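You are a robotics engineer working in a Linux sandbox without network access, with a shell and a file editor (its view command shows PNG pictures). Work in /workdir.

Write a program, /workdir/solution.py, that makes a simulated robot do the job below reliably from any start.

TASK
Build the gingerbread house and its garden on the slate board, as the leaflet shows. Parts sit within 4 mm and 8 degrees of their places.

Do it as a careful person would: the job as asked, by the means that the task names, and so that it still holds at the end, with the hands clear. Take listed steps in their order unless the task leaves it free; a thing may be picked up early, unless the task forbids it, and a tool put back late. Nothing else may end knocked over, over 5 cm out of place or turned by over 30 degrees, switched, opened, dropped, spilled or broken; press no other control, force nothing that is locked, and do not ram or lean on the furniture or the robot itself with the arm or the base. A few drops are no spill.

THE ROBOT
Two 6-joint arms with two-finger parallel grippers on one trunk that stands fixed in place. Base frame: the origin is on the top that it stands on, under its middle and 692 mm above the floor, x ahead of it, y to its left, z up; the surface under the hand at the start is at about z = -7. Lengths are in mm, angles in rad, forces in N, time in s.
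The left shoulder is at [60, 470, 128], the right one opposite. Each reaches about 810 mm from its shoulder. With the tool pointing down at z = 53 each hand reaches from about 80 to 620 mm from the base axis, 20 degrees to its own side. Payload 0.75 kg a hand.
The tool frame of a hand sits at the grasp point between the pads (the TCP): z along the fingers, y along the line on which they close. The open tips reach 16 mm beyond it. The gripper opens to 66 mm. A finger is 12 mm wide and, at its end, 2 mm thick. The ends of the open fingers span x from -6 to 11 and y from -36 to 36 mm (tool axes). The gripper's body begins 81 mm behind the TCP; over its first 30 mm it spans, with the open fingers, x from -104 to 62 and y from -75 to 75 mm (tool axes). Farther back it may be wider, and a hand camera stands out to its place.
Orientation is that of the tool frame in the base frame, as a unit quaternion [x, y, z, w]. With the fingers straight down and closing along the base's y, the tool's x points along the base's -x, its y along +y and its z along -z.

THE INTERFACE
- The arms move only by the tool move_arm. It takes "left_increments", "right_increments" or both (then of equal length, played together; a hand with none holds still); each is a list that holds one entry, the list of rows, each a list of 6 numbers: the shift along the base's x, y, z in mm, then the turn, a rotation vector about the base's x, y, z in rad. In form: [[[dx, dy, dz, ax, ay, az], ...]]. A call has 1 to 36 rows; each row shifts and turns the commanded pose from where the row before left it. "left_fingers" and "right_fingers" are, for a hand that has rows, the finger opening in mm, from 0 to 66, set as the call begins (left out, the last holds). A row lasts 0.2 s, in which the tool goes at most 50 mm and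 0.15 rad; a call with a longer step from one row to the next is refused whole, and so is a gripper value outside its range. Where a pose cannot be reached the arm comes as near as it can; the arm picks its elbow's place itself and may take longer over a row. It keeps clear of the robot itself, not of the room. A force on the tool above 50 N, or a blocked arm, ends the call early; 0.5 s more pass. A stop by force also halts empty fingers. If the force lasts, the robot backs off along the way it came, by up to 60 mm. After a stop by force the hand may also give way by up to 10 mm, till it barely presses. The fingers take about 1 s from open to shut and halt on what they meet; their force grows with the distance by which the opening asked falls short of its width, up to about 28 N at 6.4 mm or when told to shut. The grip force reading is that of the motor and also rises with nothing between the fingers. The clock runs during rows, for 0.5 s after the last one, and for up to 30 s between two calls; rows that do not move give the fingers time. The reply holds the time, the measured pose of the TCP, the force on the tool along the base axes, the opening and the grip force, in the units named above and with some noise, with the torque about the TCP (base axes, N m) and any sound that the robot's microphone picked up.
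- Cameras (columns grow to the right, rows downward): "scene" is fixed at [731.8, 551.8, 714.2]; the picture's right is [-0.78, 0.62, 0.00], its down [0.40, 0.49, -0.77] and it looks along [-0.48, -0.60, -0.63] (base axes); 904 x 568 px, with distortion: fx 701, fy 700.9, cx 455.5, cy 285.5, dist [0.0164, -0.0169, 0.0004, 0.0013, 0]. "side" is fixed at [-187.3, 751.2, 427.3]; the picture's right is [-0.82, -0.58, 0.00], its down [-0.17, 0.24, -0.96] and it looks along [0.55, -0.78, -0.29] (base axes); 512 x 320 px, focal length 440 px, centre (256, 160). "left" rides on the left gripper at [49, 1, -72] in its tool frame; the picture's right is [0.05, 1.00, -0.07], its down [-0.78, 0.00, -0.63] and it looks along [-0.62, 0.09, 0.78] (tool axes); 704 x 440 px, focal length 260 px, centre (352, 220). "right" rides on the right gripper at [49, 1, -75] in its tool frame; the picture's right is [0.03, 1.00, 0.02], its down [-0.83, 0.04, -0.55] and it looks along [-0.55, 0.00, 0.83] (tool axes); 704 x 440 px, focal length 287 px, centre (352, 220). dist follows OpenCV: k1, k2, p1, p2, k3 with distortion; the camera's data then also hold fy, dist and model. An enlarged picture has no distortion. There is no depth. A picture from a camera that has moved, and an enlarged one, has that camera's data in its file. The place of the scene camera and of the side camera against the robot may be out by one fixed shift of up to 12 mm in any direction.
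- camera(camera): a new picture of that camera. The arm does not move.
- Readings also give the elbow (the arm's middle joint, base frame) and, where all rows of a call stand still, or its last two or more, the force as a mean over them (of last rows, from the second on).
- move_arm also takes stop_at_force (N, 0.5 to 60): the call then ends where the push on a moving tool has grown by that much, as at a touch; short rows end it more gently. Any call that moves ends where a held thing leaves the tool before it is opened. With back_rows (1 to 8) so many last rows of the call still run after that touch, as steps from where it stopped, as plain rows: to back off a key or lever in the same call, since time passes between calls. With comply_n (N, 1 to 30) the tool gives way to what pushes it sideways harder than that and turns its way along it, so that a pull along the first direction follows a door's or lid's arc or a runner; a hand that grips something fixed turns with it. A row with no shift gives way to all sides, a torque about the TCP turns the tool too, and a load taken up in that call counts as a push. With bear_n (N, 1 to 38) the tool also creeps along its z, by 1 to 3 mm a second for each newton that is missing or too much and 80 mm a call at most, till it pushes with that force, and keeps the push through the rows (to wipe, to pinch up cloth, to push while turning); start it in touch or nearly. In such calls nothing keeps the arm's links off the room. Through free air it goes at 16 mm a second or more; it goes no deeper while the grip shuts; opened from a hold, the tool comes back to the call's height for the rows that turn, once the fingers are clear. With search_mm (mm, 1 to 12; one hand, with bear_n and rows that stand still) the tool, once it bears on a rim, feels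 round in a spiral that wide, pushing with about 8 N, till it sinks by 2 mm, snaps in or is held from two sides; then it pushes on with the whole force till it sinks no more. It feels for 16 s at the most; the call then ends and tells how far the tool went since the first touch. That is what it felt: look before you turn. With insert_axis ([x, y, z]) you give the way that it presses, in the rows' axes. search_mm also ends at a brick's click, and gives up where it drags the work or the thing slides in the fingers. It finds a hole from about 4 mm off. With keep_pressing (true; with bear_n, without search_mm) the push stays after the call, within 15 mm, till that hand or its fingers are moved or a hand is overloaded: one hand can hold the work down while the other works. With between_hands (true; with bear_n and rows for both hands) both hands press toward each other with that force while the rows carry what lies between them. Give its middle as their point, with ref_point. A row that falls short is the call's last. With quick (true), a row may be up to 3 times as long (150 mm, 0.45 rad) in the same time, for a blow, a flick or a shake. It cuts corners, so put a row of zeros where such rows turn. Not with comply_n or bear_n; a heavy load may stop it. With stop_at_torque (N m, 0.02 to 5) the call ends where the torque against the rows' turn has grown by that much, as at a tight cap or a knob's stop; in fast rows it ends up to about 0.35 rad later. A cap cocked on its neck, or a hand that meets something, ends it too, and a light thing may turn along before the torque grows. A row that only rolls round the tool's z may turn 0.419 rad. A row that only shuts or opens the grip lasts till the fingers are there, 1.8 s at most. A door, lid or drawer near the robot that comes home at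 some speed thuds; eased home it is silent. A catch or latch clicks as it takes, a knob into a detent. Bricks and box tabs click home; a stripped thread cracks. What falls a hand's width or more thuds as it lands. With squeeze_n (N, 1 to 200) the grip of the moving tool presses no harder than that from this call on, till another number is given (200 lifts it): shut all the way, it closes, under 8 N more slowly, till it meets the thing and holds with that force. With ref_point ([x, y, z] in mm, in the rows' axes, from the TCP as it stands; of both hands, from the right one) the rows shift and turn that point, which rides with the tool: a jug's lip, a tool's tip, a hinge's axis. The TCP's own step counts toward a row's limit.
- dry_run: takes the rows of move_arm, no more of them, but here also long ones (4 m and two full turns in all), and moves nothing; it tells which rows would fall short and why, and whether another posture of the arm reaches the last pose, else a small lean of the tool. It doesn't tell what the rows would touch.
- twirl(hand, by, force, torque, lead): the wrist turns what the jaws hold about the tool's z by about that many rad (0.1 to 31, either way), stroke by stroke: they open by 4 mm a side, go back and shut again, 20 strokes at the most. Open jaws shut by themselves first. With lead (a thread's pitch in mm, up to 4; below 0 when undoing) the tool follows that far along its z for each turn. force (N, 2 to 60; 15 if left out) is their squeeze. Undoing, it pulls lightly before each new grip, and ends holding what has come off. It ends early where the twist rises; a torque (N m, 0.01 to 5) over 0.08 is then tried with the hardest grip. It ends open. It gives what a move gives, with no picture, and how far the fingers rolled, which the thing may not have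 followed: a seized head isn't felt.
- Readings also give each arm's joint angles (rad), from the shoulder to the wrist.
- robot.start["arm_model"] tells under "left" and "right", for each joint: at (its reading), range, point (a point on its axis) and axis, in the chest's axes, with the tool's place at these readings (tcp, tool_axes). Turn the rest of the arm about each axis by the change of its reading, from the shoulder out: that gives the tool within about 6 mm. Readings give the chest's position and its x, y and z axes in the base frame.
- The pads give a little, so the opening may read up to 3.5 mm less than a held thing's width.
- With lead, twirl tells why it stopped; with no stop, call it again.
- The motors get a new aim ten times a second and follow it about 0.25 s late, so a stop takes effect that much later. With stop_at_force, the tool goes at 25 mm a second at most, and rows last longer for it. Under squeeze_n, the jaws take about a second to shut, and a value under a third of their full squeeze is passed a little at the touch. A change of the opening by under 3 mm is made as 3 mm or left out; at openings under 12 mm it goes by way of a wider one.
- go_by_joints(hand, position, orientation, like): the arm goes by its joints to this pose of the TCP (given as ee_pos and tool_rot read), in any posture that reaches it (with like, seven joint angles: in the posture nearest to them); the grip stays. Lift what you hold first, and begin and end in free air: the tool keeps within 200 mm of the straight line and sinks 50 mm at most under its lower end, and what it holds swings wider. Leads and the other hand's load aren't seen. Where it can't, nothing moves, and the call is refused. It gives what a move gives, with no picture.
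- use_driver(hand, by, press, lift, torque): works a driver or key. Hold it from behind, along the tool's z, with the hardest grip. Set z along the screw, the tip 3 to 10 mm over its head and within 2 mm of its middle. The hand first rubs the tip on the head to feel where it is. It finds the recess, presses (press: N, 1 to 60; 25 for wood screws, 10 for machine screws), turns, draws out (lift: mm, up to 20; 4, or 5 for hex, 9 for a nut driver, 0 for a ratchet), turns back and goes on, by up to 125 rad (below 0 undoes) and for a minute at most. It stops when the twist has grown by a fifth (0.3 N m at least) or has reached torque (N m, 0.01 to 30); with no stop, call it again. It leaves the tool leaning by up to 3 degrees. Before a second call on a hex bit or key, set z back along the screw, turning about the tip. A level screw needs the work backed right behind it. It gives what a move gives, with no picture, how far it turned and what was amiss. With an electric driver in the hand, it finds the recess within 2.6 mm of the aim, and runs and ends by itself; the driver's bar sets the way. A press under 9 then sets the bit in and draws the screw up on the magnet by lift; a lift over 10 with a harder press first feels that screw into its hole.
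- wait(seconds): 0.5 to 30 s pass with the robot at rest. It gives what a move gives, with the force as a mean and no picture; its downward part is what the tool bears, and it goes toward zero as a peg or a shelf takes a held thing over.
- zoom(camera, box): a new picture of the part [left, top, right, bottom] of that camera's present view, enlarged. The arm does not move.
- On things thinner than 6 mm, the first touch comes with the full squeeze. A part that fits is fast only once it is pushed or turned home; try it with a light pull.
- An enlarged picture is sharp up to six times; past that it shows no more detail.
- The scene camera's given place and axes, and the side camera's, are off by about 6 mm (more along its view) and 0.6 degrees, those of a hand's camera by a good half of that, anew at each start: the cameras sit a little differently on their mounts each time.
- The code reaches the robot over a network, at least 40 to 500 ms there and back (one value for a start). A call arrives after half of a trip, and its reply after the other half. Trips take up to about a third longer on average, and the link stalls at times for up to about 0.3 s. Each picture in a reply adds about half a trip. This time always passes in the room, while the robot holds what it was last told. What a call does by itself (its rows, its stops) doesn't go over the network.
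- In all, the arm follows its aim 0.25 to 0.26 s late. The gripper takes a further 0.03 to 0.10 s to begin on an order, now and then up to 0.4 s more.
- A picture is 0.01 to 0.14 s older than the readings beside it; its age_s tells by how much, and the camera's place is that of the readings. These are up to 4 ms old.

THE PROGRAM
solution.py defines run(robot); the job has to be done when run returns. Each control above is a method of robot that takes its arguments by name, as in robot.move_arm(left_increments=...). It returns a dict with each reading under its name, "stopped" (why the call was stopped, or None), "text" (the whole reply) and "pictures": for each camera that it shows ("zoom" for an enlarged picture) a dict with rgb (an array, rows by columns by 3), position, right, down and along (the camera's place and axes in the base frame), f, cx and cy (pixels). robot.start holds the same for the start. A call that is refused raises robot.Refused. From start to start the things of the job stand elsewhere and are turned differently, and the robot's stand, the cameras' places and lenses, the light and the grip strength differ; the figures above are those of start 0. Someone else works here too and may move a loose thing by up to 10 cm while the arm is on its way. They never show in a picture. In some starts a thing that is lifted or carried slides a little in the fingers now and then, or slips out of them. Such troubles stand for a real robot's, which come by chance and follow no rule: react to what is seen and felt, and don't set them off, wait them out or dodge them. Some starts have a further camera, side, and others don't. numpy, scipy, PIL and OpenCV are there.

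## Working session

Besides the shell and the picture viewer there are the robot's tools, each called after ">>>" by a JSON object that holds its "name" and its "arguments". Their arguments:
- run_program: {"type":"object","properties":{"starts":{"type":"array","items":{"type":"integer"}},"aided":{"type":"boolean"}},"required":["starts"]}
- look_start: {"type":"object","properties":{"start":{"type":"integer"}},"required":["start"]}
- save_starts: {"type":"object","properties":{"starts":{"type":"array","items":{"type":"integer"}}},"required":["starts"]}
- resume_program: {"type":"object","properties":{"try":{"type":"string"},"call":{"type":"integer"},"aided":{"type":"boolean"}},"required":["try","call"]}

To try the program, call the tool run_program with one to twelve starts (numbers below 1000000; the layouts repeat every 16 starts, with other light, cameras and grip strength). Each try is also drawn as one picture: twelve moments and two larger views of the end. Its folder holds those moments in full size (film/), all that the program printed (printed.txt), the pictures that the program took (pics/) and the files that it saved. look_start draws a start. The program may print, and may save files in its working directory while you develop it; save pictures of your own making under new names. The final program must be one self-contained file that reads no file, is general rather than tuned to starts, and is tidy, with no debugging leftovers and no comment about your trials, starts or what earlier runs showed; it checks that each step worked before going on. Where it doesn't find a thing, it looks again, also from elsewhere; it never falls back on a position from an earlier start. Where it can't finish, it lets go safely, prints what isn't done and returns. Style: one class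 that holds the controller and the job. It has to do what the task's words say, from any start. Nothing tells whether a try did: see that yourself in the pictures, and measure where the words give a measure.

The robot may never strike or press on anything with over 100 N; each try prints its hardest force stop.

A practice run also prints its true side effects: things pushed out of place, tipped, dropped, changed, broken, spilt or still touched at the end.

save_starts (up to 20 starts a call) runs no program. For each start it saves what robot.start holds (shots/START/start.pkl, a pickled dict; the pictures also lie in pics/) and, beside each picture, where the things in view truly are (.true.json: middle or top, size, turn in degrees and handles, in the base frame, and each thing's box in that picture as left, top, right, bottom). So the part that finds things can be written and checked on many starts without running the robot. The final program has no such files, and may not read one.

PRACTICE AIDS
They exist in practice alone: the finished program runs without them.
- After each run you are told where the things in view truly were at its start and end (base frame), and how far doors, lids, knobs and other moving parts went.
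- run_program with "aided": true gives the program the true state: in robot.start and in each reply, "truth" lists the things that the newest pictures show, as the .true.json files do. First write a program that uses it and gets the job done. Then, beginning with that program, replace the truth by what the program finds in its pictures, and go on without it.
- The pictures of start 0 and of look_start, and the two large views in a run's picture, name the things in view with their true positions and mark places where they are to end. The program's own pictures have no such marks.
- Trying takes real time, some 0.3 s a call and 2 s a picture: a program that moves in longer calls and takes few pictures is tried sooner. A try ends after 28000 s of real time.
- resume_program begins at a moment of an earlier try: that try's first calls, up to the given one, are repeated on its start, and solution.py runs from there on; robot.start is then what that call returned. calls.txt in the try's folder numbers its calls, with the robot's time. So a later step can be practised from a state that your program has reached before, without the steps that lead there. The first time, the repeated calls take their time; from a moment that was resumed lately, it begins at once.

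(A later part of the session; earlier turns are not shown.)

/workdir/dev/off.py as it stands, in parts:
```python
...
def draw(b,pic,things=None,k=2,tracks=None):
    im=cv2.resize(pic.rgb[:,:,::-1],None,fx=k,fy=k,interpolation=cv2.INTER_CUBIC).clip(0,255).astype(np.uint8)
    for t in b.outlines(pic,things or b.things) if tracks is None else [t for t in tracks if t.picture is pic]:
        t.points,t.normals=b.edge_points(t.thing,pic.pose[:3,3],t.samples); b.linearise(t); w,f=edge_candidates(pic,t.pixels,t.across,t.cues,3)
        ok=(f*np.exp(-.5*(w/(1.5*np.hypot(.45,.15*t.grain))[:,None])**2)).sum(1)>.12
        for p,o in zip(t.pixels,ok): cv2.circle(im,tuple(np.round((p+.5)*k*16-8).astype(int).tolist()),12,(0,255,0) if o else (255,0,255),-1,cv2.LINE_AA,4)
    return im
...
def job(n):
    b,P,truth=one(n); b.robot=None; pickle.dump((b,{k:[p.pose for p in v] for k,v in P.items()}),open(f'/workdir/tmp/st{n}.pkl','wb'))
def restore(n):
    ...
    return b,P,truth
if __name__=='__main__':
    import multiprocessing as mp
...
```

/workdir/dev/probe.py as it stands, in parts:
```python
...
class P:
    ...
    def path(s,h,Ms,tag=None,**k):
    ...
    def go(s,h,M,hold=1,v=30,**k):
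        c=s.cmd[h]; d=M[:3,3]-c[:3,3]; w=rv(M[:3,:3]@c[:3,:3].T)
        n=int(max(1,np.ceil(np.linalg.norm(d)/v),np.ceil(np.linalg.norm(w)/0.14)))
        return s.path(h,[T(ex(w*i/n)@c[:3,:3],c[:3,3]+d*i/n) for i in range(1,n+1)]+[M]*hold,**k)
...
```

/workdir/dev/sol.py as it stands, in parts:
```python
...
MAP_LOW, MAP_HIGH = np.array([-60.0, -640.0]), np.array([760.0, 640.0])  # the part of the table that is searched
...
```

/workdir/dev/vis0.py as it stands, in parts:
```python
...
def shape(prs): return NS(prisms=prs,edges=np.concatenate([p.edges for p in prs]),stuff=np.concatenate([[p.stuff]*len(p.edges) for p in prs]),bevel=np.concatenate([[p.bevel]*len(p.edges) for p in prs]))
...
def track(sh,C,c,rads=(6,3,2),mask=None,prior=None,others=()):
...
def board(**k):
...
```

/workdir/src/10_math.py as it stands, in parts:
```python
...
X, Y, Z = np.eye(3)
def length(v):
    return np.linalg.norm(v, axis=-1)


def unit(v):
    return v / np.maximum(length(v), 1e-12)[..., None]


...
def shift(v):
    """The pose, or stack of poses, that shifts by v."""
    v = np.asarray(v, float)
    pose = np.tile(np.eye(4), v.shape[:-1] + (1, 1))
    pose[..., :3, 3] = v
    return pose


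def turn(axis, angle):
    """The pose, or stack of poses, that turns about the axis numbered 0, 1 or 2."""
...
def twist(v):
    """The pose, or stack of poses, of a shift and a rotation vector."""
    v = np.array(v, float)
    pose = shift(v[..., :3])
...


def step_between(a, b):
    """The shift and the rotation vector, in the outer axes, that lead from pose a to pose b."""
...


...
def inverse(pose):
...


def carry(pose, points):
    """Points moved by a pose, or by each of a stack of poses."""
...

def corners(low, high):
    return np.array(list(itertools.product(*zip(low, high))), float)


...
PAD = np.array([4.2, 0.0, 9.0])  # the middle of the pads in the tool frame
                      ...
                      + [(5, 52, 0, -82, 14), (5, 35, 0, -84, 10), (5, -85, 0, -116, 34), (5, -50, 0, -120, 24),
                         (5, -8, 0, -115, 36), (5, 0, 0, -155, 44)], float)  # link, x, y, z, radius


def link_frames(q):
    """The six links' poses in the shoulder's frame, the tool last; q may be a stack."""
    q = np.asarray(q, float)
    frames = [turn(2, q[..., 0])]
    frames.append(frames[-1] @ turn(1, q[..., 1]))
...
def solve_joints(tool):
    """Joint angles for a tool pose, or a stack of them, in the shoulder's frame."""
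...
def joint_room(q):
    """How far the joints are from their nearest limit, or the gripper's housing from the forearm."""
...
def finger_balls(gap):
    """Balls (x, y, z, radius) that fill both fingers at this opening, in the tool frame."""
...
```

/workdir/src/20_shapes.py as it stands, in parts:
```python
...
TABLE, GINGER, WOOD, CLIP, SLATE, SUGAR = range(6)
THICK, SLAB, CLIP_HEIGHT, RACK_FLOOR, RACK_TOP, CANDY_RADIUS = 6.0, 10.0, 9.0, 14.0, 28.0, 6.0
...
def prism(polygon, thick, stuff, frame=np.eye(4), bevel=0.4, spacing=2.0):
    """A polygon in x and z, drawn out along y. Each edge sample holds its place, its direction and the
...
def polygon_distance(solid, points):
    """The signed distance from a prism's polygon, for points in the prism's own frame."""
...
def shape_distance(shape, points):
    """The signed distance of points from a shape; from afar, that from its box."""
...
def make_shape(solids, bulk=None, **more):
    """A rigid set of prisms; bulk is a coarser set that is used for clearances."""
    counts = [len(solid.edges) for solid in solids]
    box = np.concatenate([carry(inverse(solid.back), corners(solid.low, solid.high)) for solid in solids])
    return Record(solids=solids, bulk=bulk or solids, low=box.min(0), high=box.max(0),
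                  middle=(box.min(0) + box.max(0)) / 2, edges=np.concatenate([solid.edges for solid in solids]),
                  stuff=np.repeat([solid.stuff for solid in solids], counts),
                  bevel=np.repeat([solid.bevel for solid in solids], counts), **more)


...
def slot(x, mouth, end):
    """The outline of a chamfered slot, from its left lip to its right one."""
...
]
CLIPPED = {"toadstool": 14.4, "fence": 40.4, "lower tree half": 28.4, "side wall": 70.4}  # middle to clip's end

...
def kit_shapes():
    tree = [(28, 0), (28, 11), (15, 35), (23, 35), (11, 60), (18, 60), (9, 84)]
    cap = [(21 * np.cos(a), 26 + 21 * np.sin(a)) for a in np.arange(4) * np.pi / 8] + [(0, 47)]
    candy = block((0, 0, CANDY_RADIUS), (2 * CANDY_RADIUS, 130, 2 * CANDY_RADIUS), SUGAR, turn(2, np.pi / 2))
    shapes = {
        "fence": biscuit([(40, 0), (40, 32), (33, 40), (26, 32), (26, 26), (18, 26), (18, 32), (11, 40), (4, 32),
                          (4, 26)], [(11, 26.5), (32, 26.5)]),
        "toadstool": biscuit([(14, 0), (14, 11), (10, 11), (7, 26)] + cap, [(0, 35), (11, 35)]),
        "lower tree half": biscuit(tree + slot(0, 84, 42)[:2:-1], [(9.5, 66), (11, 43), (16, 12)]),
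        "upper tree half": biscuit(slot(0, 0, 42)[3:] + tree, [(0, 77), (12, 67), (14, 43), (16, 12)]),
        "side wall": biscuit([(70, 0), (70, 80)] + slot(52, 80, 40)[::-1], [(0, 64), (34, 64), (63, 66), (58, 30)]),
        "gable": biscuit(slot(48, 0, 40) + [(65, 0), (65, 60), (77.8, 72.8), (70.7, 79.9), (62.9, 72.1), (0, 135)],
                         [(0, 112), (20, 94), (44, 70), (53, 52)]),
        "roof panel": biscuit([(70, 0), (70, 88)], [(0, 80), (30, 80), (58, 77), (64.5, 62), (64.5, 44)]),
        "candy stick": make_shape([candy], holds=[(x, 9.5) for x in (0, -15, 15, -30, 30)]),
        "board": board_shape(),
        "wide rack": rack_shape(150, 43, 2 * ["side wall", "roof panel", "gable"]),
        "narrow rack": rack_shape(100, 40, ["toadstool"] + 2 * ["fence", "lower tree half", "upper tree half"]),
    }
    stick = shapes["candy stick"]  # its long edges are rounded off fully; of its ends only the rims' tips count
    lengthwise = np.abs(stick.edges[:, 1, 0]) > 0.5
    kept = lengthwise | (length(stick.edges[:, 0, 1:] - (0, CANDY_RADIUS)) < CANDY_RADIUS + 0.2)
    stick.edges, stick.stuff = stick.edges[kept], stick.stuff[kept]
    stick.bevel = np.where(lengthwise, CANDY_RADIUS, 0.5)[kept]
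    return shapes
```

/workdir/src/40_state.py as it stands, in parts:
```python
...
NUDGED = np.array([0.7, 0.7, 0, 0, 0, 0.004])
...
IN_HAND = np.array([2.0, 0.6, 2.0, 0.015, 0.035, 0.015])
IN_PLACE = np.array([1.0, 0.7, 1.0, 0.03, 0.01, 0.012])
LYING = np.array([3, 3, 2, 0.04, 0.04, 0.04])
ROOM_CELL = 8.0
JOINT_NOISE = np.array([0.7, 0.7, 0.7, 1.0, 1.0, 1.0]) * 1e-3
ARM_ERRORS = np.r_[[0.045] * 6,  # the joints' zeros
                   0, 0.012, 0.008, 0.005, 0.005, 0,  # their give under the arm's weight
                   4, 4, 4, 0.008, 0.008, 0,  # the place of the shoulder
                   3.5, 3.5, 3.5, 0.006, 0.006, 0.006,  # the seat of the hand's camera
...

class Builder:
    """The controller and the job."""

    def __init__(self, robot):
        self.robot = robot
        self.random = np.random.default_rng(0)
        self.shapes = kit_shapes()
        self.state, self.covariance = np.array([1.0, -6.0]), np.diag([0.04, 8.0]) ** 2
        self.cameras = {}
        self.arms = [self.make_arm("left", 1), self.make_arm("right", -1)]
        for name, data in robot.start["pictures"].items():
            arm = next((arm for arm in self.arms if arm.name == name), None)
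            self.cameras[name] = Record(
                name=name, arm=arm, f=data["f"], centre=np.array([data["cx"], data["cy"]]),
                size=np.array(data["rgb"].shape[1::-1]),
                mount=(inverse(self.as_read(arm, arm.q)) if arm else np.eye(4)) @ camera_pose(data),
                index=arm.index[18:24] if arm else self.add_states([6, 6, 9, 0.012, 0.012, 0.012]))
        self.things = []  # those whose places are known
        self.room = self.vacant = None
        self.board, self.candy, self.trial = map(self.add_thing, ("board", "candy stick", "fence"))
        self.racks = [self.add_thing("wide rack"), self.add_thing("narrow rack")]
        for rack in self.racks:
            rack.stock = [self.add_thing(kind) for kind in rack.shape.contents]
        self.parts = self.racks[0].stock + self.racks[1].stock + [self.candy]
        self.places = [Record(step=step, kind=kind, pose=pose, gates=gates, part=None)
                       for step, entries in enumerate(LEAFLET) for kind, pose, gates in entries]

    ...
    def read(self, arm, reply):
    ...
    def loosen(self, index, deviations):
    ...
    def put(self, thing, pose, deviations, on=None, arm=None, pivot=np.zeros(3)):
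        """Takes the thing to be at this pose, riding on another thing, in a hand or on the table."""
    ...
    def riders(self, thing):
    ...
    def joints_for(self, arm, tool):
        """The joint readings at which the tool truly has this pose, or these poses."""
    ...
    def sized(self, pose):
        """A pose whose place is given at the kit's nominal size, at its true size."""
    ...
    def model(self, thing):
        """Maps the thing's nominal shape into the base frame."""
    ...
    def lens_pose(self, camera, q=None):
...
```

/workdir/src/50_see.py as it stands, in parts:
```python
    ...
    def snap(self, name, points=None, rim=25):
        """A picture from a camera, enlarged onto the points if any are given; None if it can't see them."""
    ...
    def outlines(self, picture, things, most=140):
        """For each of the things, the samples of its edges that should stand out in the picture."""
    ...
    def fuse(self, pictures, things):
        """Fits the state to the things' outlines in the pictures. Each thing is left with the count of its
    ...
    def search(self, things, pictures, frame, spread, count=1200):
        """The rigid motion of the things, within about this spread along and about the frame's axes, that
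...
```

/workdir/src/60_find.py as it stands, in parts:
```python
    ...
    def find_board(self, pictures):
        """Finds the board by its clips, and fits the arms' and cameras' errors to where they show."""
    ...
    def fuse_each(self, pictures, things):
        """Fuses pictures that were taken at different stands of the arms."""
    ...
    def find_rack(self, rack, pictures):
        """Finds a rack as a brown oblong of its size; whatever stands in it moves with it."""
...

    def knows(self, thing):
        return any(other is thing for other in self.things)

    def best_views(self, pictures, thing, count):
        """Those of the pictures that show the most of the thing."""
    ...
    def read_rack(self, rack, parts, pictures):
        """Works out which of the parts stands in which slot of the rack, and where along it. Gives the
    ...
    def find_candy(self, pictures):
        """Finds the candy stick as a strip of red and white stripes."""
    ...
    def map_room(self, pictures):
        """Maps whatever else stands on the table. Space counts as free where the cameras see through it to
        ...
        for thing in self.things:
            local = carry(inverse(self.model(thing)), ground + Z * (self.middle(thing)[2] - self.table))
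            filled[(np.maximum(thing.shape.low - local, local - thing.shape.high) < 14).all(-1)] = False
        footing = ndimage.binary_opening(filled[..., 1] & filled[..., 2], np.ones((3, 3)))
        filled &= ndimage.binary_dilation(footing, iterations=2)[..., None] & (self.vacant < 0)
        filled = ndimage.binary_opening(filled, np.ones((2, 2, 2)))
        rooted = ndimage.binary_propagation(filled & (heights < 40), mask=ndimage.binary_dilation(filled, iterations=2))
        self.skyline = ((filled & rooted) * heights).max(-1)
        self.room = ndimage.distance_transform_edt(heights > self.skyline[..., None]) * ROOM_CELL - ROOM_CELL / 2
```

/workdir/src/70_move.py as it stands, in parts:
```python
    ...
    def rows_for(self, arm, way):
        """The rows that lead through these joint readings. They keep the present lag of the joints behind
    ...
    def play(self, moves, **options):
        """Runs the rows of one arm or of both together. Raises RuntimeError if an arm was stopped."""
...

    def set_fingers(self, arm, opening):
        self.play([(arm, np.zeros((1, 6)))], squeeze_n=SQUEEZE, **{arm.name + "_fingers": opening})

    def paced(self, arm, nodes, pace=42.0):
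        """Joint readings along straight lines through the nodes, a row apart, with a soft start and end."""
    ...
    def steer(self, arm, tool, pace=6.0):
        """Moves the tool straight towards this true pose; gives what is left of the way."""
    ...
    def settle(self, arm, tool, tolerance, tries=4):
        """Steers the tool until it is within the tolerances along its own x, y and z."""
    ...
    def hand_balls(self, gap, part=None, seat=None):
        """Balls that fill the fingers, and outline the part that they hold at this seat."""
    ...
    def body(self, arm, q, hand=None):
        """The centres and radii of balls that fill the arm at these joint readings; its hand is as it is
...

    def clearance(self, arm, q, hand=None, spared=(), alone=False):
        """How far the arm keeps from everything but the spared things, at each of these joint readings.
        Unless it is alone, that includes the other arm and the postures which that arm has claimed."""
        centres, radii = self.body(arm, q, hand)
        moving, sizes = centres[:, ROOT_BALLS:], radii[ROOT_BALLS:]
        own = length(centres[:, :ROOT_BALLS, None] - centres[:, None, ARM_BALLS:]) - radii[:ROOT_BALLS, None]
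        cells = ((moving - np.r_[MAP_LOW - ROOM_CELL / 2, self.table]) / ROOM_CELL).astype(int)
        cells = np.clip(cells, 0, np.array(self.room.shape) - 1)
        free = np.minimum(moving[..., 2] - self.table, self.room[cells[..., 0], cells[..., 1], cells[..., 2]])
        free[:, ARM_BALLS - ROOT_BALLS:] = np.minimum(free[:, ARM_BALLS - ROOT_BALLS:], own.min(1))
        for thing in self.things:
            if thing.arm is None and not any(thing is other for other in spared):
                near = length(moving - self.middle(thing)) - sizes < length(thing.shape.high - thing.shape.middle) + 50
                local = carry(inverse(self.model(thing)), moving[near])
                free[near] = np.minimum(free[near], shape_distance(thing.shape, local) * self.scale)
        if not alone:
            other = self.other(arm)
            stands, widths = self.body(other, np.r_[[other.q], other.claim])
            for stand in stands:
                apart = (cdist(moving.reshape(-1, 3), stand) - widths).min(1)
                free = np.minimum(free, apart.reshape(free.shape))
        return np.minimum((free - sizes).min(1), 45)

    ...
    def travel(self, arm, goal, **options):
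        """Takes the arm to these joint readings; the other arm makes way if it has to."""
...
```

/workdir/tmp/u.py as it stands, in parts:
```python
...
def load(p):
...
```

```bash
cd /workdir && cat > tmp/ed.py <<'E'
def sub(f,a,b):
    f='/workdir/'+f; s=open(f).read(); assert s.count(a)>=1,(f,a[:80]); open(f,'w').write(s.replace(a,b,1))
def method(f,name,new):
    """replace (or delete) a whole def"""
    import re
    f='/workdir/'+f; s=open(f).read(); m=re.search(r'^( *)def '+name+r'\(',s,re.M); assert m,name
    ind=len(m.group(1)); e=re.compile(r'\n+ {0,%d}[^ \n]'%ind).search(s,m.end()); end=e.start() if e else len(s.rstrip('\n'))
    open(f,'w').write(s[:m.start()]+new.strip('\n')+s[end:] if new else s[:m.start()].rstrip('\n')+s[end:])
E
PYTHONPATH=tmp python3 - <<'E'
from ed import *
sub('src/10_math.py','''# link, x, y, z, radius
''','''# link, x, y, z, radius
FIRST_MOVING, FIRST_FOREARM, FIRST_HAND = 2, 7, 13  # among those balls
HAND_OUTLINE = [(-1, 16.5), (9.5, 16.5), (20, -20), (35, -45), (35, -70), (63, -70), (63, -94), (42, -104), (42, -200),
                (-42, -200), (-42, -137), (-110, -137), (-110, -95), (-38, -95), (-22, -72), (-22, -45), (-13, -20)]
JOINT_REACH = np.array([450, 450, 350, 170, 220, 110])  # about how far a rad of each joint moves the hand
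SLACK = np.array([2.5, 14, 7, 5, 6, 3]) * 1e-3  # how far each joint trails its command through friction
''')
method('src/70_move.py','clearance','''
    def clearance(self, arm, q, hand=None, spared=(), alone=False):
        """How far the arm keeps from everything but the spared things, at each of these joint readings.
        Unless it is alone, that includes the other arm and the postures which that arm has claimed."""
        centres, radii = self.body(arm, q, hand)
        cells = ((centres - np.r_[MAP_LOW - ROOM_CELL / 2, self.table]) / ROOM_CELL).astype(int)
        cells = np.clip(cells, 0, np.array(self.room.shape) - 1)
        free = np.minimum(centres[..., 2] - self.table, self.room[cells[..., 0], cells[..., 1], cells[..., 2]])
        own = length(centres[:, FIRST_HAND:, None] - centres[:, None, :FIRST_FOREARM]) - radii[:FIRST_FOREARM]
        free[:, FIRST_HAND:] = np.minimum(free[:, FIRST_HAND:], own.min(-1))
        for thing in self.things:
            if thing.arm is None and not among(thing, spared):
                near = length(centres - self.middle(thing)) - radii < length(thing.shape.high - thing.shape.middle) + 50
                local = carry(inverse(self.model(thing)), centres[near])
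                free[near] = np.minimum(free[near], shape_distance(thing.shape, local) * self.scale)
        if not alone:
            other = self.other(arm)
            stands, widths = self.body(other, np.r_[[other.q], other.claim])
            for stand in stands:
                free = np.minimum(free, (cdist(centres.reshape(-1, 3), stand) - widths).min(1).reshape(free.shape))
        return np.minimum((free - radii)[:, FIRST_MOVING:].min(1), 45)
''')
sub('src/10_math.py','''def corners(low, high):''','''def among(thing, things):
    return any(thing is other for other in things)


def corners(low, high):''')
method('src/60_find.py','knows','''
    def knows(self, thing):
        return among(thing, self.things)
''')
method('src/20_shapes.py','biscuit','''
def rim_balls(polygon, radius, spacing):
    """Balls (x, y, z, radius) along a polygon in x and z."""
    points = np.concatenate([np.linspace(a, b, int(length(b - a) / spacing) + 1, endpoint=False)
                             for a, b in zip(polygon, np.roll(polygon, -1, 0))])
    return np.insert(points, (1, 2), (0, radius), axis=1)


def biscuit(half, holds):
    """A biscuit from the right half of its outline; holds are the spots (x, z) fit for the pads."""
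    polygon = np.array(half + [(-x, z) for x, z in half[::-1] if x > 0], float)
    hull = polygon[ConvexHull(polygon).vertices]
    return make_shape([prism(polygon, THICK, GINGER)], holds=holds + [(-x, z) for x, z in holds if x > 0],
                      rim=rim_balls(hull - THICK / 2 * unit(hull - hull.mean(0)), THICK / 2, 13))
''')
sub('src/20_shapes.py','''make_shape([candy], holds=[(x, 9.5) for x in (0, -15, 15, -30, 30)]),''','''make_shape([candy], holds=[(x, 9.5) for x in (0, -15, 15, -30, 30)],
                                  rim=np.array([(x, 0, CANDY_RADIUS, CANDY_RADIUS) for x in range(-60, 61, 10)])),''')
sub('src/20_shapes.py','[(0, 77), (12, 67)','[(0, 79), (12, 67)')
sub('src/40_state.py','ROOM_CELL = 8.0\n','''ROOM_CELL = 8.0
BERTH = 16.0  # the clearance that is kept on long ways
OPENING, STANDOFF = 18.0, 42.0  # the fingers' opening round a part, and from how far they come to it
SQUEEZE = 14.0
''')
sub('src/40_state.py','''        self.shapes = kit_shapes()
''','''        self.shapes = kit_shapes()
        self.hand_outline = prism(HAND_OUTLINE, 1, TABLE, spacing=50)
''')
E
cat > src/80_plan.py <<'E'

    # ---------------------------------------------------------------------------------------- planning

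    def grips(self, shape):
        """The ways to hold a part: the tool's poses in its frame, their costs, and which pairs leave room
        for both hands at once. The second half are the first ones turned about the part's upright axis."""
        if not hasattr(shape, "grips"):
            pads, leans = np.insert(shape.holds, 1, 0, axis=1) * self.scale, np.radians(np.arange(-90, 91, 10))
            poses = (shift(pads)[:, None] @ turn(1, np.pi + leans) @ shift(-PAD)).reshape(-1, 4, 4)
            costs = (np.abs(pads[:, :1]) / 70 + 0.5 * leans ** 2).ravel()
            outline = carry(inverse(poses), shape.edges[:, 0] * self.scale) - PAD
            depth = (-outline[..., 2] * (np.abs(outline[..., 0]) < 9)).max(1)
            fit = (depth < STANDOFF - 16) & (outline[..., 2].min(1) > -62)
            poses = np.r_[poses[fit], turn(2, np.pi) @ poses[fit]]
            hands = carry(poses, rim_balls(np.array(HAND_OUTLINE), 0, 30)[:, :3])
            apart = np.array([polygon_distance(self.hand_outline, carry(back, hands)).min(1) for back in inverse(poses)])
            shape.grips = Record(poses=poses, costs=np.tile(costs[fit], 2), apart=np.minimum(apart, apart.T))
        return shape.grips

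    def strain(self, arm, tools, hand, spared=(), least=1.0):
        """The cost of going through tool poses, given by stage and by candidate: infinite where one is out of
        reach or leaves less than the least clearance, and raised where it comes near to that."""
        q = self.joints_for(arm, tools)
        room, costs = joint_room(q).min(0), np.full(tools.shape[1], np.inf)
        fit = (room > 0) & (np.ptp(q, axis=0).max(-1) < 1.5)
        if fit.any():
            hand = hand[fit] if hand.ndim == 3 else hand
            free = np.min([self.clearance(arm, stage[fit], hand, spared, alone=True) for stage in q], 0)
            costs[fit] = np.where(free > least, 2 * np.exp((least - free) / (3 + least)), np.inf)
        return costs + 1.5 * np.exp(-np.abs(room) / 0.1) + np.exp((0.36 - q[..., 2].min(0)) / 0.2)

    def pick_costs(self, arm, part):
        tools = self.pose(part) @ self.grips(part.shape).poses
        stages = [tools @ shift(-back * Z) for back in (0, 18, STANDOFF)] + [shift(up * Z) @ tools for up in (15, 40)]
        return self.strain(arm, np.array(stages), finger_balls(self.opening(part)), [part])

    def opening(self, part):
        return OPENING + (part.shape.high[1] - THICK / 2) * 2

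    def site(self, place):
        return self.pose(self.board) @ self.sized(place.pose)

    def place_costs(self, arm, place, part):
        """For each grip, the cost of setting the part down with it, and where against the place it is let go."""
        grips = self.grips(part.shape).poses
        costs, ends = np.full(len(grips), np.inf), np.tile(np.eye(4), (len(grips), 1, 1))
        for rank, end in enumerate(RELEASES.get(place.kind, [np.eye(4)])):
            tools = self.site(place) @ end @ grips
            top = max(place.gates, default=0) * self.scale + 28 - end[2, 3]
            stages = [tools @ shift(-back * Z) for back in (0, 18, STANDOFF)] + [shift(up * Z) @ tools for up in (top / 2, top)]
            cost = self.strain(arm, np.array(stages), finger_balls(self.opening(part) - 7), [part]) + 0.25 * rank
            ends[cost < costs], costs = end, np.minimum(cost, costs)
        return costs, ends

    def plan(self, place, part):
        """The cheapest way of the part to its place, as a cost, a chain of (arm, grip) with a handover between
        each two, and the pose against the place at which the part is let go."""
        grips = self.grips(part.shape)
        count = len(grips.poses)
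        costs, ends = map(np.array, zip(*(self.place_costs(arm, place, part) for arm in self.arms)))
        turned = np.roll(costs, count // 2, 1)
        ends = np.where((turned < costs)[..., None, None], np.roll(ends, count // 2, 1) @ turn(2, np.pi), ends)
        handover = np.where(grips.apart > 5, 2.2 + 2 * np.exp((5 - grips.apart) / 4), np.inf)
        ahead = [np.minimum(costs, turned) + grips.costs]  # by the count of handovers still to come
        for _ in range(2):
            ahead.append((handover + ahead[-1][::-1, None]).min(-1) + 0.6 * grips.costs)
        total = np.array(ahead) + [self.pick_costs(arm, part) for arm in self.arms]
        left, side, grip = np.unravel_index(total.argmin(), total.shape)
        chain = [(self.arms[side], grips.poses[grip])]
        for later in ahead[:left][::-1]:
            side = 1 - side
            grip = (handover[grip] + later[side]).argmin()
            chain.append((self.arms[side], grips.poses[grip]))
        return Record(cost=total.min(), place=place, part=part, chain=chain, end=ends[side, grip])

    def meeting(self, giver, grip):
        """The giver's joint readings at which the other hand can take its part with this grip."""
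        part, taker = giver.held, self.other(giver)
        held = inverse(self.pose(part)) @ self.tool(giver)
        down, across = unit(held[:3, 2] + grip[:3, 2]), unit(grip[:3, 2] - held[:3, 2]) * giver.side
        middle = shift((held[:3, 3] + grip[:3, 3]) / 2)
        middle[:3, :3] = np.c_[np.cross(down, across), across, -down]
        spots = self.random.uniform((190, -120, 170, -0.5, -1.2, -0.7), (460, 120, 330, 0.5, 0.4, 0.7), (400, 6))
        poses = twist(spots) @ inverse(middle)
        costs = self.strain(giver, np.array([poses @ held, poses @ held @ shift(-STANDOFF * Z)]),
                            self.hand_balls(OPENING, part, inverse(held)), least=12)
        costs += self.strain(taker, np.array([poses @ grip, poses @ grip @ shift(-STANDOFF * Z)]),
                             finger_balls(OPENING), least=12)
        if not np.isfinite(costs.min()):
            raise RuntimeError("no room to hand the %s over" % part.kind)
        return self.joints_for(giver, poses[(costs + 0.4 * np.abs(spots[:, 4])).argmin()] @ held)

    def viewpoint(self, arm, points, facing, groups, taken=()):
        """The joint readings from which the arm's camera best sees each group of things about these points.
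        It should look along the direction facing, or against it, and not as in the pictures already taken."""
        camera, middle = self.cameras[arm.name], points.mean(0)
        nearest = 140 + 0.7 * length(points - middle).max()
        heading, dip, roll, distance = self.random.uniform((-np.pi, 0.2, -np.pi, nearest), (np.pi, 1.4, np.pi, 520), (4000, 4)).T
        rays = shift(middle) @ turn(2, heading) @ turn(1, np.pi / 2 + dip) @ shift(-np.outer(distance, Z))
        q = self.joints_for(arm, rays @ turn(2, roll) @ turn(0, -0.25) @ inverse(camera.mount))
        worth = (2 * np.minimum(np.abs(rays[:, :3, 2] @ facing), 0.7) - distance / 250
                 - length((q - arm.q) * JOINT_REACH) / 900)
        for picture in taken:
            worth -= np.exp(-length(unit(middle - picture.pose[:3, 3]) - rays[:, :3, 2]) / 0.4)
        best = np.flatnonzero(joint_room(q) > 0.05)
        best = best[np.argsort(-worth[best])[:250]]
        best = best[self.clearance(arm, q[best], finger_balls(66)) > 22][:36:3]
        if not len(best):
            raise RuntimeError("no view for the %s hand" % arm.name)
        other = self.other(arm)
        for i in best:
            view = Record(pose=self.lens_pose(camera, q[i]), f=camera.f * 2, centre=camera.centre * 2, size=camera.size * 2,
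                          stands=[(arm, q[i], 66), (other, other.q, other.gap)])
            for group in groups:
                shown = [track.points for track in self.outlines(view, group)] + [np.zeros((0, 3))]
                worth[i] += np.log(8 + (cdist(np.concatenate(shown), points).min(1) < 40).sum())
        return q[best[worth[best].argmax()]]
E
cat > src/90_job.py <<'E'

    # ----------------------------------------------------------------------------------------- the job

    def survey(self):
        """Looks over the table with both hands and finds the board, the racks and all parts."""
        pictures = []
        for x, y, z, heading, lean, roll in [(300, 200, 310, 0, 0, 0)] + STATIONS:
            moves = []
            for arm in self.arms:
                angles = np.radians((heading * arm.side, 180 + lean, roll * arm.side))
                tool = shift((x, y * arm.side, z)) @ turn(2, angles[0]) @ turn(1, angles[1]) @ turn(0, angles[2])
                moves.append((arm, self.rows_for(arm, self.paced(arm, [solve_joints(inverse(arm.shoulder) @ tool)]))))
            self.play(moves)
            pictures += [self.snap(arm.name) for arm in self.arms]
        pictures.append(self.snap("scene"))
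        if not self.find_board(pictures):
            raise RuntimeError("the board was not found")
        for rack in self.racks:
            if not self.find_rack(rack, pictures):
                raise RuntimeError("the %s was not found" % rack.kind)
        self.fuse_each(pictures, self.things)
        for rack in self.racks:
            self.read_rack(rack, rack.stock, self.best_views(pictures, rack, 4))
        self.find_candy(pictures)
        self.map_room(pictures)
        for rack in self.racks:
            self.study_rack(rack)

    def outline_points(self, thing):
        return carry(self.model(thing), thing.shape.edges[::max(1, len(thing.shape.edges) // 60), 0])

    def nearer_arm(self, thing):
        return self.arms[int(self.middle(thing)[1] < 0)]

    def study_rack(self, rack):
        """Takes close views of a rack until it is sure which part stands in which slot."""
        arm, pictures = self.nearer_arm(rack), []
        while len(pictures) < 5:
            things = [rack] + self.riders(rack)
            points = np.concatenate([self.outline_points(thing) for thing in things])
            facing = self.pose(rack)[:3, 1] * 1.4
            self.travel(arm, self.viewpoint(arm, points, facing, [things[1:]], pictures))
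            pictures.append(self.snap(arm.name, points))
            self.fuse(pictures[-1:], [rack, self.board])
            if len(pictures) > 1 and self.read_rack(rack, things[1:], pictures) > 60:
                break
        self.fuse_each(pictures, things)

    def look(self, names, points):
        pictures = [picture for picture in (self.snap(name, points) for name in names) if picture]
        self.fuse(pictures, self.things)
        return pictures

    def grasp(self, arm, part, grip):
        """Takes hold of the part, where it stands or from the other hand."""
        def tool_at(back):
            return self.pose(part) @ grip @ shift(-back * Z)

        self.travel(arm, self.viewpoint(arm, self.outline_points(part), self.pose(part)[:3, 1], [[part]]),
                    **{arm.name + "_fingers": 66})
        self.look([arm.name], self.outline_points(part))
        if part.matched < 0.6:
            raise RuntimeError("the %s is not where it was" % part.kind)
        self.set_fingers(arm, self.opening(part))
        self.travel(arm, self.joints_for(arm, tool_at(STANDOFF)))
        self.steer(arm, tool_at(STANDOFF - 6))
        self.look([arm.name], self.outline_points(part))
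        self.settle(arm, tool_at(STANDOFF - 8), (3, 1.5, 4))
        self.steer(arm, tool_at(8))
        self.settle(arm, tool_at(0), (2, 0.8, 1.5))
        self.set_fingers(arm, 0)
        if arm.gap < 2:
            raise RuntimeError("the fingers missed the %s" % part.kind)
        giver, pivot = part.arm, carry(inverse(self.pose(part)) @ self.tool(arm), PAD) * (1, 0, 1)
        slip = step_between(np.eye(4), shift(-pivot) @ grip @ inverse(self.tool(arm)) @ self.pose(part) @ shift(pivot))
        pose = self.tool(arm) @ inverse(grip) @ shift(pivot) @ twist(slip * (1, 0, 1, 0, 1, 0)) @ shift(-pivot)
        self.put(part, pose, IN_HAND, arm=arm, pivot=pivot)
        if giver:
            self.withdraw(giver, part)
        else:
            self.steer(arm, shift(6 * Z) @ self.tool(arm))
            self.steer(arm, shift(36 * Z) @ pose @ inverse(self.pose(part)) @ self.tool(arm))
            for rack in self.racks:
                self.loosen(rack.index, NUDGED * 3 * among(part, rack.stock))

    def withdraw(self, arm, part):
        self.set_fingers(arm, self.opening(part) - 4)
        start = self.tool(arm)
        for back in (8, STANDOFF):
            self.steer(arm, start @ shift(-back * Z))

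    def set_down(self, arm, place, end):
        """Guides the held part into its place by sight, and lets go of it there."""
        part, watcher = arm.held, self.other(arm)

        def tool_at(height):
            return shift(height * Z) @ self.site(place) @ end @ inverse(self.pose(part)) @ self.tool(arm)

        def misses():
            foot = np.outer((-1, 1), X) * min(part.shape.high[0], 50) * self.scale
            return carry(self.pose(part), foot) - carry(self.site(place) @ end, foot)

        def scene():
            points = self.outline_points(part)
            return np.r_[points, carry(self.site(place) @ inverse(self.pose(part)), points)]

        def lower(height, stride):
            pressed = 0
            while misses()[:, 2].mean() > height + 1 and pressed < 3.5:
                pressed = max(0, pressed - 0.3 - self.steer(arm, tool_at(max(misses()[:, 2].mean() - stride, height)))[2])
            return pressed < 3.5

        gates = [gate * self.scale - end[2, 3] for gate in place.gates] or [6]
        self.travel(arm, self.joints_for(arm, tool_at(gates[0] + 28)))
        self.steer(arm, tool_at(gates[0] + 16))
        arm.claim = self.joints_for(arm, np.array([tool_at(0), tool_at(gates[0] / 2), tool_at(0) @ shift(-STANDOFF * Z)]))
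        self.travel(watcher, self.viewpoint(watcher, scene(), self.site(place)[:3, 1], [[part], [self.board] + self.riders(self.board)]),
                    **{watcher.name + "_fingers": 66})
        arm.claim = arm.claim[:0]
        self.look([watcher.name, arm.name, "scene"], scene())
        for gate in gates:
            lower(gate + 8, 14)
            lower(gate + 4, 4)
            self.look([watcher.name, arm.name], scene())
            for _ in range(5):
                if length(misses()[:, :2]).max() < 1.0:
                    break
                self.steer(arm, tool_at(gate + 3))
            if not lower(max(gate - 6, 1), 3.5):
                raise RuntimeError("the %s did not go in" % part.kind)
        lower(6, 10)
        lower(0.3, 3)
        self.loosen(part.index, IN_HAND * (0.4, 0, 0.4, 0, 0.5, 0))
        self.look([watcher.name, arm.name], scene())
        self.put(part, self.site(place), IN_PLACE, on=self.board)
        self.withdraw(arm, part)
        self.loosen(self.board.index, NUDGED)
        self.look([watcher.name], scene())
        place.part = part

    def carry_out(self, plan):
        for arm, grip in plan.chain:
            if plan.part.arm:
                self.travel(plan.part.arm, self.meeting(plan.part.arm, grip))
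            self.grasp(arm, plan.part, grip)
        self.set_down(plan.part.arm, plan.place, plan.end)

    def next_plan(self):
        waiting = [place for place in self.places if not place.part]
        free = [part for part in self.parts if self.knows(part) and part.on is not self.board]
        return min((self.plan(place, part) for place in waiting for part in free
                    if place.step == waiting[0].step and place.kind == part.kind), key=lambda plan: plan.cost)

    def build(self):
        self.survey()
        while not all(place.part for place in self.places):
            self.carry_out(self.next_plan())


def run(robot):
    Builder(robot).build()
E
PYTHONPATH=tmp python3 - <<'E'
from ed import *
sub('src/20_shapes.py','CLIPPED = {','''# Poses against their places at which parts may be let go where the fingers have no room to follow them home.
RELEASES = {"upper tree half": shift(np.outer((0, 9, 15, 18), Z)),
            "roof panel": shift(Z) @ turn(0, np.radians([1, 5, 8, 11, 14]))}
CLIPPED = {''')
sub('src/40_state.py','''

class Builder:''','''# The left hand's stations for looking over the table: x, y, z, and its heading, lean and roll in degrees.
STATIONS = [(190, 220, 320, 100, 28, 0), (280, 240, 320, 55, 25, 10), (190, 210, 310, -10, 8, -12),
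            (310, 210, 310, -90, 12, 0), (330, 210, 320, -150, 25, -15), (310, 330, 320, -185, 38, 0)]


class Builder:''')
sub('src/60_find.py','''        self.room = ndimage.distance_transform_edt(heights > self.skyline[..., None]) * ROOM_CELL - ROOM_CELL / 2''','''        self.skyline[(ground[..., 0] < 180) & (np.abs(ground[..., 1]) > 325)] = 10
        self.skyline[length(ground[..., :2] - (-7, 0)) < 56] = 105
        pole = length(ground[..., None, :2] - np.outer(10 - 0.266 * heights, X[:2])) < 22
        self.room = ndimage.distance_transform_edt((heights > self.skyline[..., None]) & ~pole) * ROOM_CELL - ROOM_CELL / 2''')
E
./build.sh && time python3 dev/off.py 2>&1 | tail -16 | cut -c1-150
```

```text
97 [1 1 1 1] s 1.0032 [ 0.1  0.7 -0.3  0.2] lead [201  64] [0.6 1.2 0.6 0.6] [0.8 0.7 1.7 0.3] candy [ 1.  -0.1 -5.4 -1.8] 9s
96 [1 1 1 1] s 0.9994 [ 0.1  0.   0.1 -0.4] lead [249  12] [0.5 0.4 0.6 0.5] [0.7 0.6 0.4 0.8] candy [ 0.7 -0.3  0.6 -0.2] 9s
98 [1 1 1 1] s 0.9997 [-0.2  0.1  0.7 -0.2] lead [350 124] [0.6 0.7 1.  0.4] [0.6 0.7 1.2 0.7] candy [-1.7 -0.2 -2.1  0.5] 9s
99 [1 1 1 1] s 0.9972 [-0.5  0.   0.7  0.4] lead [297  74] [0.5 0.9 0.5 0.5] [0.8 0.8 1.4 0.7] candy [ 1.2 -0.3 -2.9  0.8] 9s
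100 [1 1 1 1] s 1.0018 [ 0.3  0.5 -0.1 -0.2] lead [299  60] [0.4 1.4 0.5 0.4] [1.  1.1 1.2 0.3] candy [-0.6 -2.3 -3.4 -1. ] 9s
101 [1 1 1 1] s 0.9922 [-0.3  0.   0.7  0.2] lead [225   7] [0.9 2.1 0.6 0.1] [1.4 1.5 0.4 0.2] candy [1.2 1.7 0.6 0.5] 9s
102 [1 1 1 1] s 0.9971 [-0.  -0.2  0.   0.1] lead [170  57] [0.8 1.4 0.2 0.1] [0.2 1.1 0.7 0.6] candy [-0.   1.2  0.5  0.1] 9s
103 [1 1 1 1] s 0.9993 [-0.1 -0.   1.7  0.2] lead [212 121] [0.6 0.5 1.4 0.6] [0.6 0.7 1.8 0.3] candy [-1.6 -1.3 -4.1 -0.2] 9s
104 [1 1 1 1] s 0.9990 [0.6 0.5 0.2 0.4] lead [185 116] [0.4 0.4 0.4 0.5] [0.6 0.4 0.5 0.7] candy [-0.5 -2.1  0.  -0.5] 9s
105 [1 1 1 1] s 1.0013 [-0.4 -0.1 -0.2  0.4] lead [302  98] [0.5 1.3 0.6 0.5] [0.8 1.  0.4 0.6] candy [ 0.4 -1.   0.6 -0. ] 9s
106 [1 1 1 1] s 0.9976 [ 0.   0.2  0.9 -0.2] lead [275  61] [0.7 0.5 0.3 0.6] [0.8 0.8 1.1 1.3] candy [ 1.3  0.6 -0.8  0.1] 9s
107 [1 1 1 1] s 1.0018 [ 0.4 -0.  -0.1  0.5] lead [142  83] [0.2 0.7 0.7 0.1] [0.6 0.9 1.3 0.8] candy [-0.3  1.5  4.6  0.1] 9s
108 [1 1 1 1] s 0.9970 [ 0.9  0.3  0.1 -0.1] lead [56 39] [2.6 1.4 0.5 0.9] [0.7 1.2 0.4 0.5] candy [ 0.3  1.2  0.6 -0. ] 9s
109 [1 1 1 1] s 0.9993 [ 0.1  0.7 -0.7  0.2] lead [ 57 164] [0.5 1.  0.7 0.6] [0.8 0.9 0.9 0.1] candy [-0.2 -1.   2.1 -0. ] 9s
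110 [1 1 1 1] s 0.9961 [ 0.5  0.3 -0.1  0.1] lead [221  47] [0.9 1.  0.6 0.6] [0.8 1.1 1.3 0.5] candy [-1.1 -1.4 -4.   0.5] 9s
111 [1 1 1 1] s 0.9939 [0.9 0.2 0.4 0.2] lead [466  23] [1.3 2.  0.5 0.2] [0.9 1.8 0.6 0.5] candy [ 0.9  1.4 -1.   1.4] 9s
real	1m12.786s
user	2m20.327s
sys	0m3.081s
```

```bash
cd /workdir && cat > dev/planoff.py <<'E'
from off import *
def gs(b,g):
    p=carry(g,PAD)/b.scale; return '%d,%d/%d%s'%(round(p[0]),round(p[2]),round(np.degrees(np.arctan2(-g[0,2],-g[2,2]))),'' if g[1,1]>0 else 'f')
def job2(n):
    b,poses=pickle.load(open(f'/workdir/tmp/st{n}.pkl','rb')); t0=time.time(); out=[]
    b.shapes=kit_shapes()
    for t in b.parts: t.shape=b.shapes[t.kind]
    while not all(p.part for p in b.places):
        p=b.next_plan()
        out.append('%s:%s %.1f'%(p.part.kind[:2],''.join(a.name[0] for a,g in p.chain),p.cost)+(' ['+' '.join(gs(b,g) for a,g in p.chain)+']' if V else ''))
        for (a,g),(c,h) in zip(p.chain,p.chain[1:]):
            b.put(p.part,b.tool(a)@inverse(g),IN_HAND,arm=a)
            try: b.meeting(a,h)
            except RuntimeError: out[-1]+='NOMEET'
        b.put(p.part,b.site(p.place),IN_PLACE,on=b.board); p.place.part=p.part
    print(n,'%.0fs'%(time.time()-t0),' | '.join(out),flush=True)
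if __name__=='__main__':
    import multiprocessing as mp
    V=len(sys.argv)>1
    mp.Pool(2).map(job2,[int(a) for a in sys.argv[1:]] or range(96,112),1)
E
cd dev && time python3 planoff.py 2>&1 | tail -30
```

```text
97 7s to:r 0.8 | fe:r 0.8 | fe:r 1.5 | lo:r 0.8 | lo:l 1.9 | up:l 2.5 | up:lr 6.2 | si:l 0.1 | si:l 0.2 | ga:l 0.1 | ga:l 0.2 | ro:l 0.0 | ro:l 1.7 | ca:l inf
96 8s to:r 0.7 | fe:r 1.1 | fe:r 1.1 | lo:l inf | lo:l inf | up:r 1.4 | up:r 1.7 | si:l 0.3 | si:l 1.6 | ga:l 0.2 | ga:l 0.4 | ro:l 0.0 | ro:r 2.8 | ca:r 2.0
98 6s fe:l 1.7 | to:l inf | fe:l inf | lo:l inf | lo:l inf | up:l inf | up:l inf | si:r 0.9 | si:r 1.0 | ga:r 0.0 | ga:r 0.7 | ro:r 0.0 | ro:r 3.6 | ca:l inf
99 8s to:r 0.7 | fe:r 1.0 | fe:r 1.3 | lo:r 0.3 | lo:l inf | up:r 1.4 | up:l inf | si:l 0.1 | si:l 0.3 | ga:l 0.2 | ga:l 0.1 | ro:l 0.2 | ro:lr 4.5 | ca:l inf
100 7s to:r 0.6 | fe:r 1.2 | fe:l 2.4 | lo:r 0.3 | lo:r 1.1 | up:r 1.3 | up:rl 3.9 | si:l 0.1 | si:l 0.8 | ga:l 0.1 | ga:l 0.0 | ro:l 0.1 | ro:l 2.4 | ca:l inf
101 7s to:r 0.4 | fe:r 1.1 | fe:r 1.1 | lo:r 0.3 | lo:r 1.7 | up:r 1.4 | up:r 1.6 | si:l 0.3 | si:lr 3.1 | ga:l 0.3 | ga:l 0.6 | ro:l 0.2 | ro:r 3.1 | ca:r 2.8
102 8s to:r 0.9 | fe:r 1.1 | fe:r 1.3 | lo:r 0.3 | lo:r 0.5 | up:r 2.5 | up:l 4.4 | si:l 0.3 | si:l 0.9 | ga:l 0.1 | ga:l 0.1 | ro:l 0.1 | ro:r 2.9 | ca:r 3.9
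103 7s to:r 0.8 | fe:r 1.1 | fe:r 1.6 | lo:r 0.3 | lo:r 0.4 | up:r 1.4 | up:r 1.6 | si:l 0.3 | si:l 1.0 | ga:l 0.6 | ga:lr 2.8 | ro:l 0.2 | ro:l 2.5 | ca:l inf
104 6s fe:r 1.5 | fe:l 2.2 | to:l 2.4 | lo:l inf | lo:l inf | up:l inf | up:l inf | si:l 0.8 | si:l 1.5 | ga:l 0.4 | ga:l inf | ro:l 2.1 | ro:l 2.8 | ca:l 3.8
105 7s to:r 0.6 | fe:r 1.2 | fe:r 1.4 | lo:r 0.3 | lo:l inf | up:r 1.6 | up:r 1.5 | si:l 0.2 | si:l 0.9 | ga:l 0.3 | ga:l 2.0 | ro:l 0.1 | ro:l 2.1 | ca:r 2.7
106 7s to:l 0.6 | fe:l 0.9 | fe:l 1.1 | lo:l 0.2 | lo:l 0.4 | up:l 2.0 | up:l 2.1 | si:r 0.1 | si:r 0.1 | ga:r 0.1 | ga:r 0.6 | ro:r 0.0 | ro:r 1.6 | ca:l inf
107 7s to:r 0.7 | fe:r 1.0 | fe:r 1.1 | lo:r 0.3 | lo:l inf | up:r 1.4 | up:l inf | si:l 0.2 | si:l 0.8 | ga:l 0.3 | ga:l 0.5 | ro:l 0.1 | ro:r 2.8 | ca:l inf
108 7s to:l 1.0 | fe:l 1.7 | fe:l 1.8 | lo:l 0.5 | lo:l 0.5 | up:r 2.0 | up:l 2.8 | si:l 0.1 | si:l 0.2 | ga:l 0.1 | ga:l 0.2 | ro:l 0.1 | ro:l 1.5 | ca:r 3.3
109 6s fe:l 2.6 | fe:rl 4.0 | to:rl 4.4 | lo:rl 4.6 | lo:l inf | up:r 2.1 | up:rl 4.6 | si:l 0.2 | si:l 0.3 | ga:l 0.1 | ga:l 0.3 | ro:l 0.1 | ro:l 1.3 | ca:r 2.2
110 7s to:r 0.9 | fe:r 1.3 | fe:l 1.9 | lo:r 0.5 | lo:l 1.1 | up:r 1.4 | up:l 2.8 | si:l 0.2 | si:l 0.3 | ga:l 0.1 | ga:l 0.1 | ro:l 0.1 | ro:l 1.7 | ca:l inf
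111 7s to:r 0.9 | fe:r 0.9 | fe:r 1.0 | lo:r 0.3 | lo:r 0.4 | up:r 1.6 | up:r 1.4 | si:l 0.2 | si:l 0.8 | ga:l 0.1 | ga:l 0.1 | ro:l 0.0 | ro:l 1.5 | ca:r 3.9
real	0m57.107s
user	1m49.990s
sys	0m0.330s
```

```bash
cd /workdir && cat > dev/dbg.py <<'E'
"""logging wrapper for practice runs"""
import os,sys,time,pickle,traceback,copy; sys.path[:0]=['/workdir/dev','/workdir/tmp']
from off import *
def gs(b,g):
    p=carry(g,PAD)/b.scale; return '%d,%d/%d%s'%(round(p[0]),round(p[2]),round(np.degrees(np.arctan2(-g[0,2],-g[2,2]))),'' if g[1,1]>0 else 'f')
def sd(v): return np.r_[v[:3],np.degrees(v[3:])]
class Spy:
    def __init__(s,r): s.r=r; s.start=r.start; s.Refused=r.Refused; s.n=0; s.last=r.start; s.truth=[]
    def __getattr__(s,k):
        def f(**a):
            s.n+=1; out=getattr(s.r,k)(**a)
            if 't' in out: s.last=out
            if out.get('truth'): s.truth=out['truth']+s.truth[:60]
            return out
        return f
class Dev(Builder):
    def __init__(s,robot):
        s.f=open('log.txt','w'); s.moves=[]; s.t0=time.time(); super().__init__(Spy(robot))
    def say(s,*a): print('%4d %5.0f %4.0f'%(s.robot.n,s.robot.last['t'],time.process_time()),*a,file=s.f,flush=True)
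    def __getstate__(s): return {k:v for k,v in s.__dict__.items() if k not in('f','robot','moves')}
    def dump(s,tag,extra=None):
        import gzip; pickle.dump((s,extra),gzip.open('st_%04d_%s.gz'%(s.robot.n,tag),'wb',1))
    def rows_for(s,arm,way):
        arm.dbg=dict(q0=arm.q,goal=way[-1],sense0=arm.sense); return super().rows_for(arm,way)
    def play(s,moves,**o):
        try: super().play(moves,**o)
        except RuntimeError: s.say('HALT',s.robot.last['text'][:300].split('\nt:')[0]); raise
        finally:
            who=sys._getframe(1).f_code.co_name
            for a,rows in moves:
                s.moves.append(dict(getattr(a,'dbg',{}),n=s.robot.n,who=who,arm=a.name,q=a.q,cmd=solve_joints(inverse(a.shoulder)@a.command),sense=a.sense,rows=len(rows),F=s.robot.last[a.name+'_ft_force'],held=a.held and a.held.kind))
                if who!='steer': s.say(' ',who,a.name,len(rows),'gap',a.gap,*(['q',np.array2string(a.q,precision=2)] if len(rows)>1 else []))
    def steer(s,arm,tool,*a,**k):
        d=step_between(s.tool(arm),tool); r=super().steer(arm,tool,*a,**k)
        s.say('   ',sys._getframe(1).f_code.co_name,arm.name[0],d[:3],'left',sd(r),'F',np.array(s.robot.last[arm.name+'_ft_force'])); return r
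    def snap(s,*a,**k):
        p=super().snap(*a,**k)
        if p: p.n=s.robot.n
        return p
    def fuse(s,pics,things):
        before={id(t):s.middle(t) for t in things}; tr=super().fuse(pics,things)
        if s.room is not None:
            s.say('    fuse',[p.camera.name[0] for p in pics],' '.join('%s%s:%d/%.2f/%.1f'%(t.kind[:2],'*' if t.arm else '',t.shown,t.matched,length(s.middle(t)-before[id(t)])) for t in things if t.shown))
            for t in things:
                if t.arm: s.say('      inhand',sd(s.state[t.index]))
            for p in pics: cv2.imwrite('v%04d%s.jpg'%(p.n,p.camera.name[0]),draw(s,p,k=1.5,tracks=[t for t in tr]+s.outlines(p,[t for t in things if t.shown and not any(x.thing is t for x in tr)])),[1,80])
        return tr
    def read_rack(s,rack,parts,pics):
        r=super().read_rack(rack,parts,pics); s.say('read_rack',rack.kind,int(r),[p.kind[:2] for p in sorted(parts,key=lambda p:p.seat[1,3])]); return r
    def carry_out(s,p):
        s.say('PLAN',p.part.kind,'%.1f'%p.cost,[(a.name,gs(s,g)) for a,g in p.chain],sd(step_between(np.eye(4),p.end))); s.dump('plan')
        super().carry_out(p)
        s.say('DONE',p.part.kind,sd(s.state[p.part.index]),'scale %.4f'%s.scale)
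def run(robot,cls=Dev):
    b=cls(robot)
    try: b.build()
    except Exception: b.say(traceback.format_exc()); print(traceback.format_exc()[-300:])
    finally:
        pickle.dump(b.moves,open('moves.pkl','wb')); b.dump('end'); print('real %.0f cpu %.0f calls %d placed %d'%(time.time()-b.t0,time.process_time(),b.robot.n,sum(bool(p.part) for p in b.places)))
E
cat > solution.py <<'E'
import sys; sys.path.insert(0,'/workdir/dev')
import dbg
def run(robot): dbg.run(robot)
E
cp solution.py dev/solution_dev.py; df -h /workdir | tail -1; du -sh runs
```

```text
/dev/vda        252G  2.4G   79G   3% /
521M	runs
```

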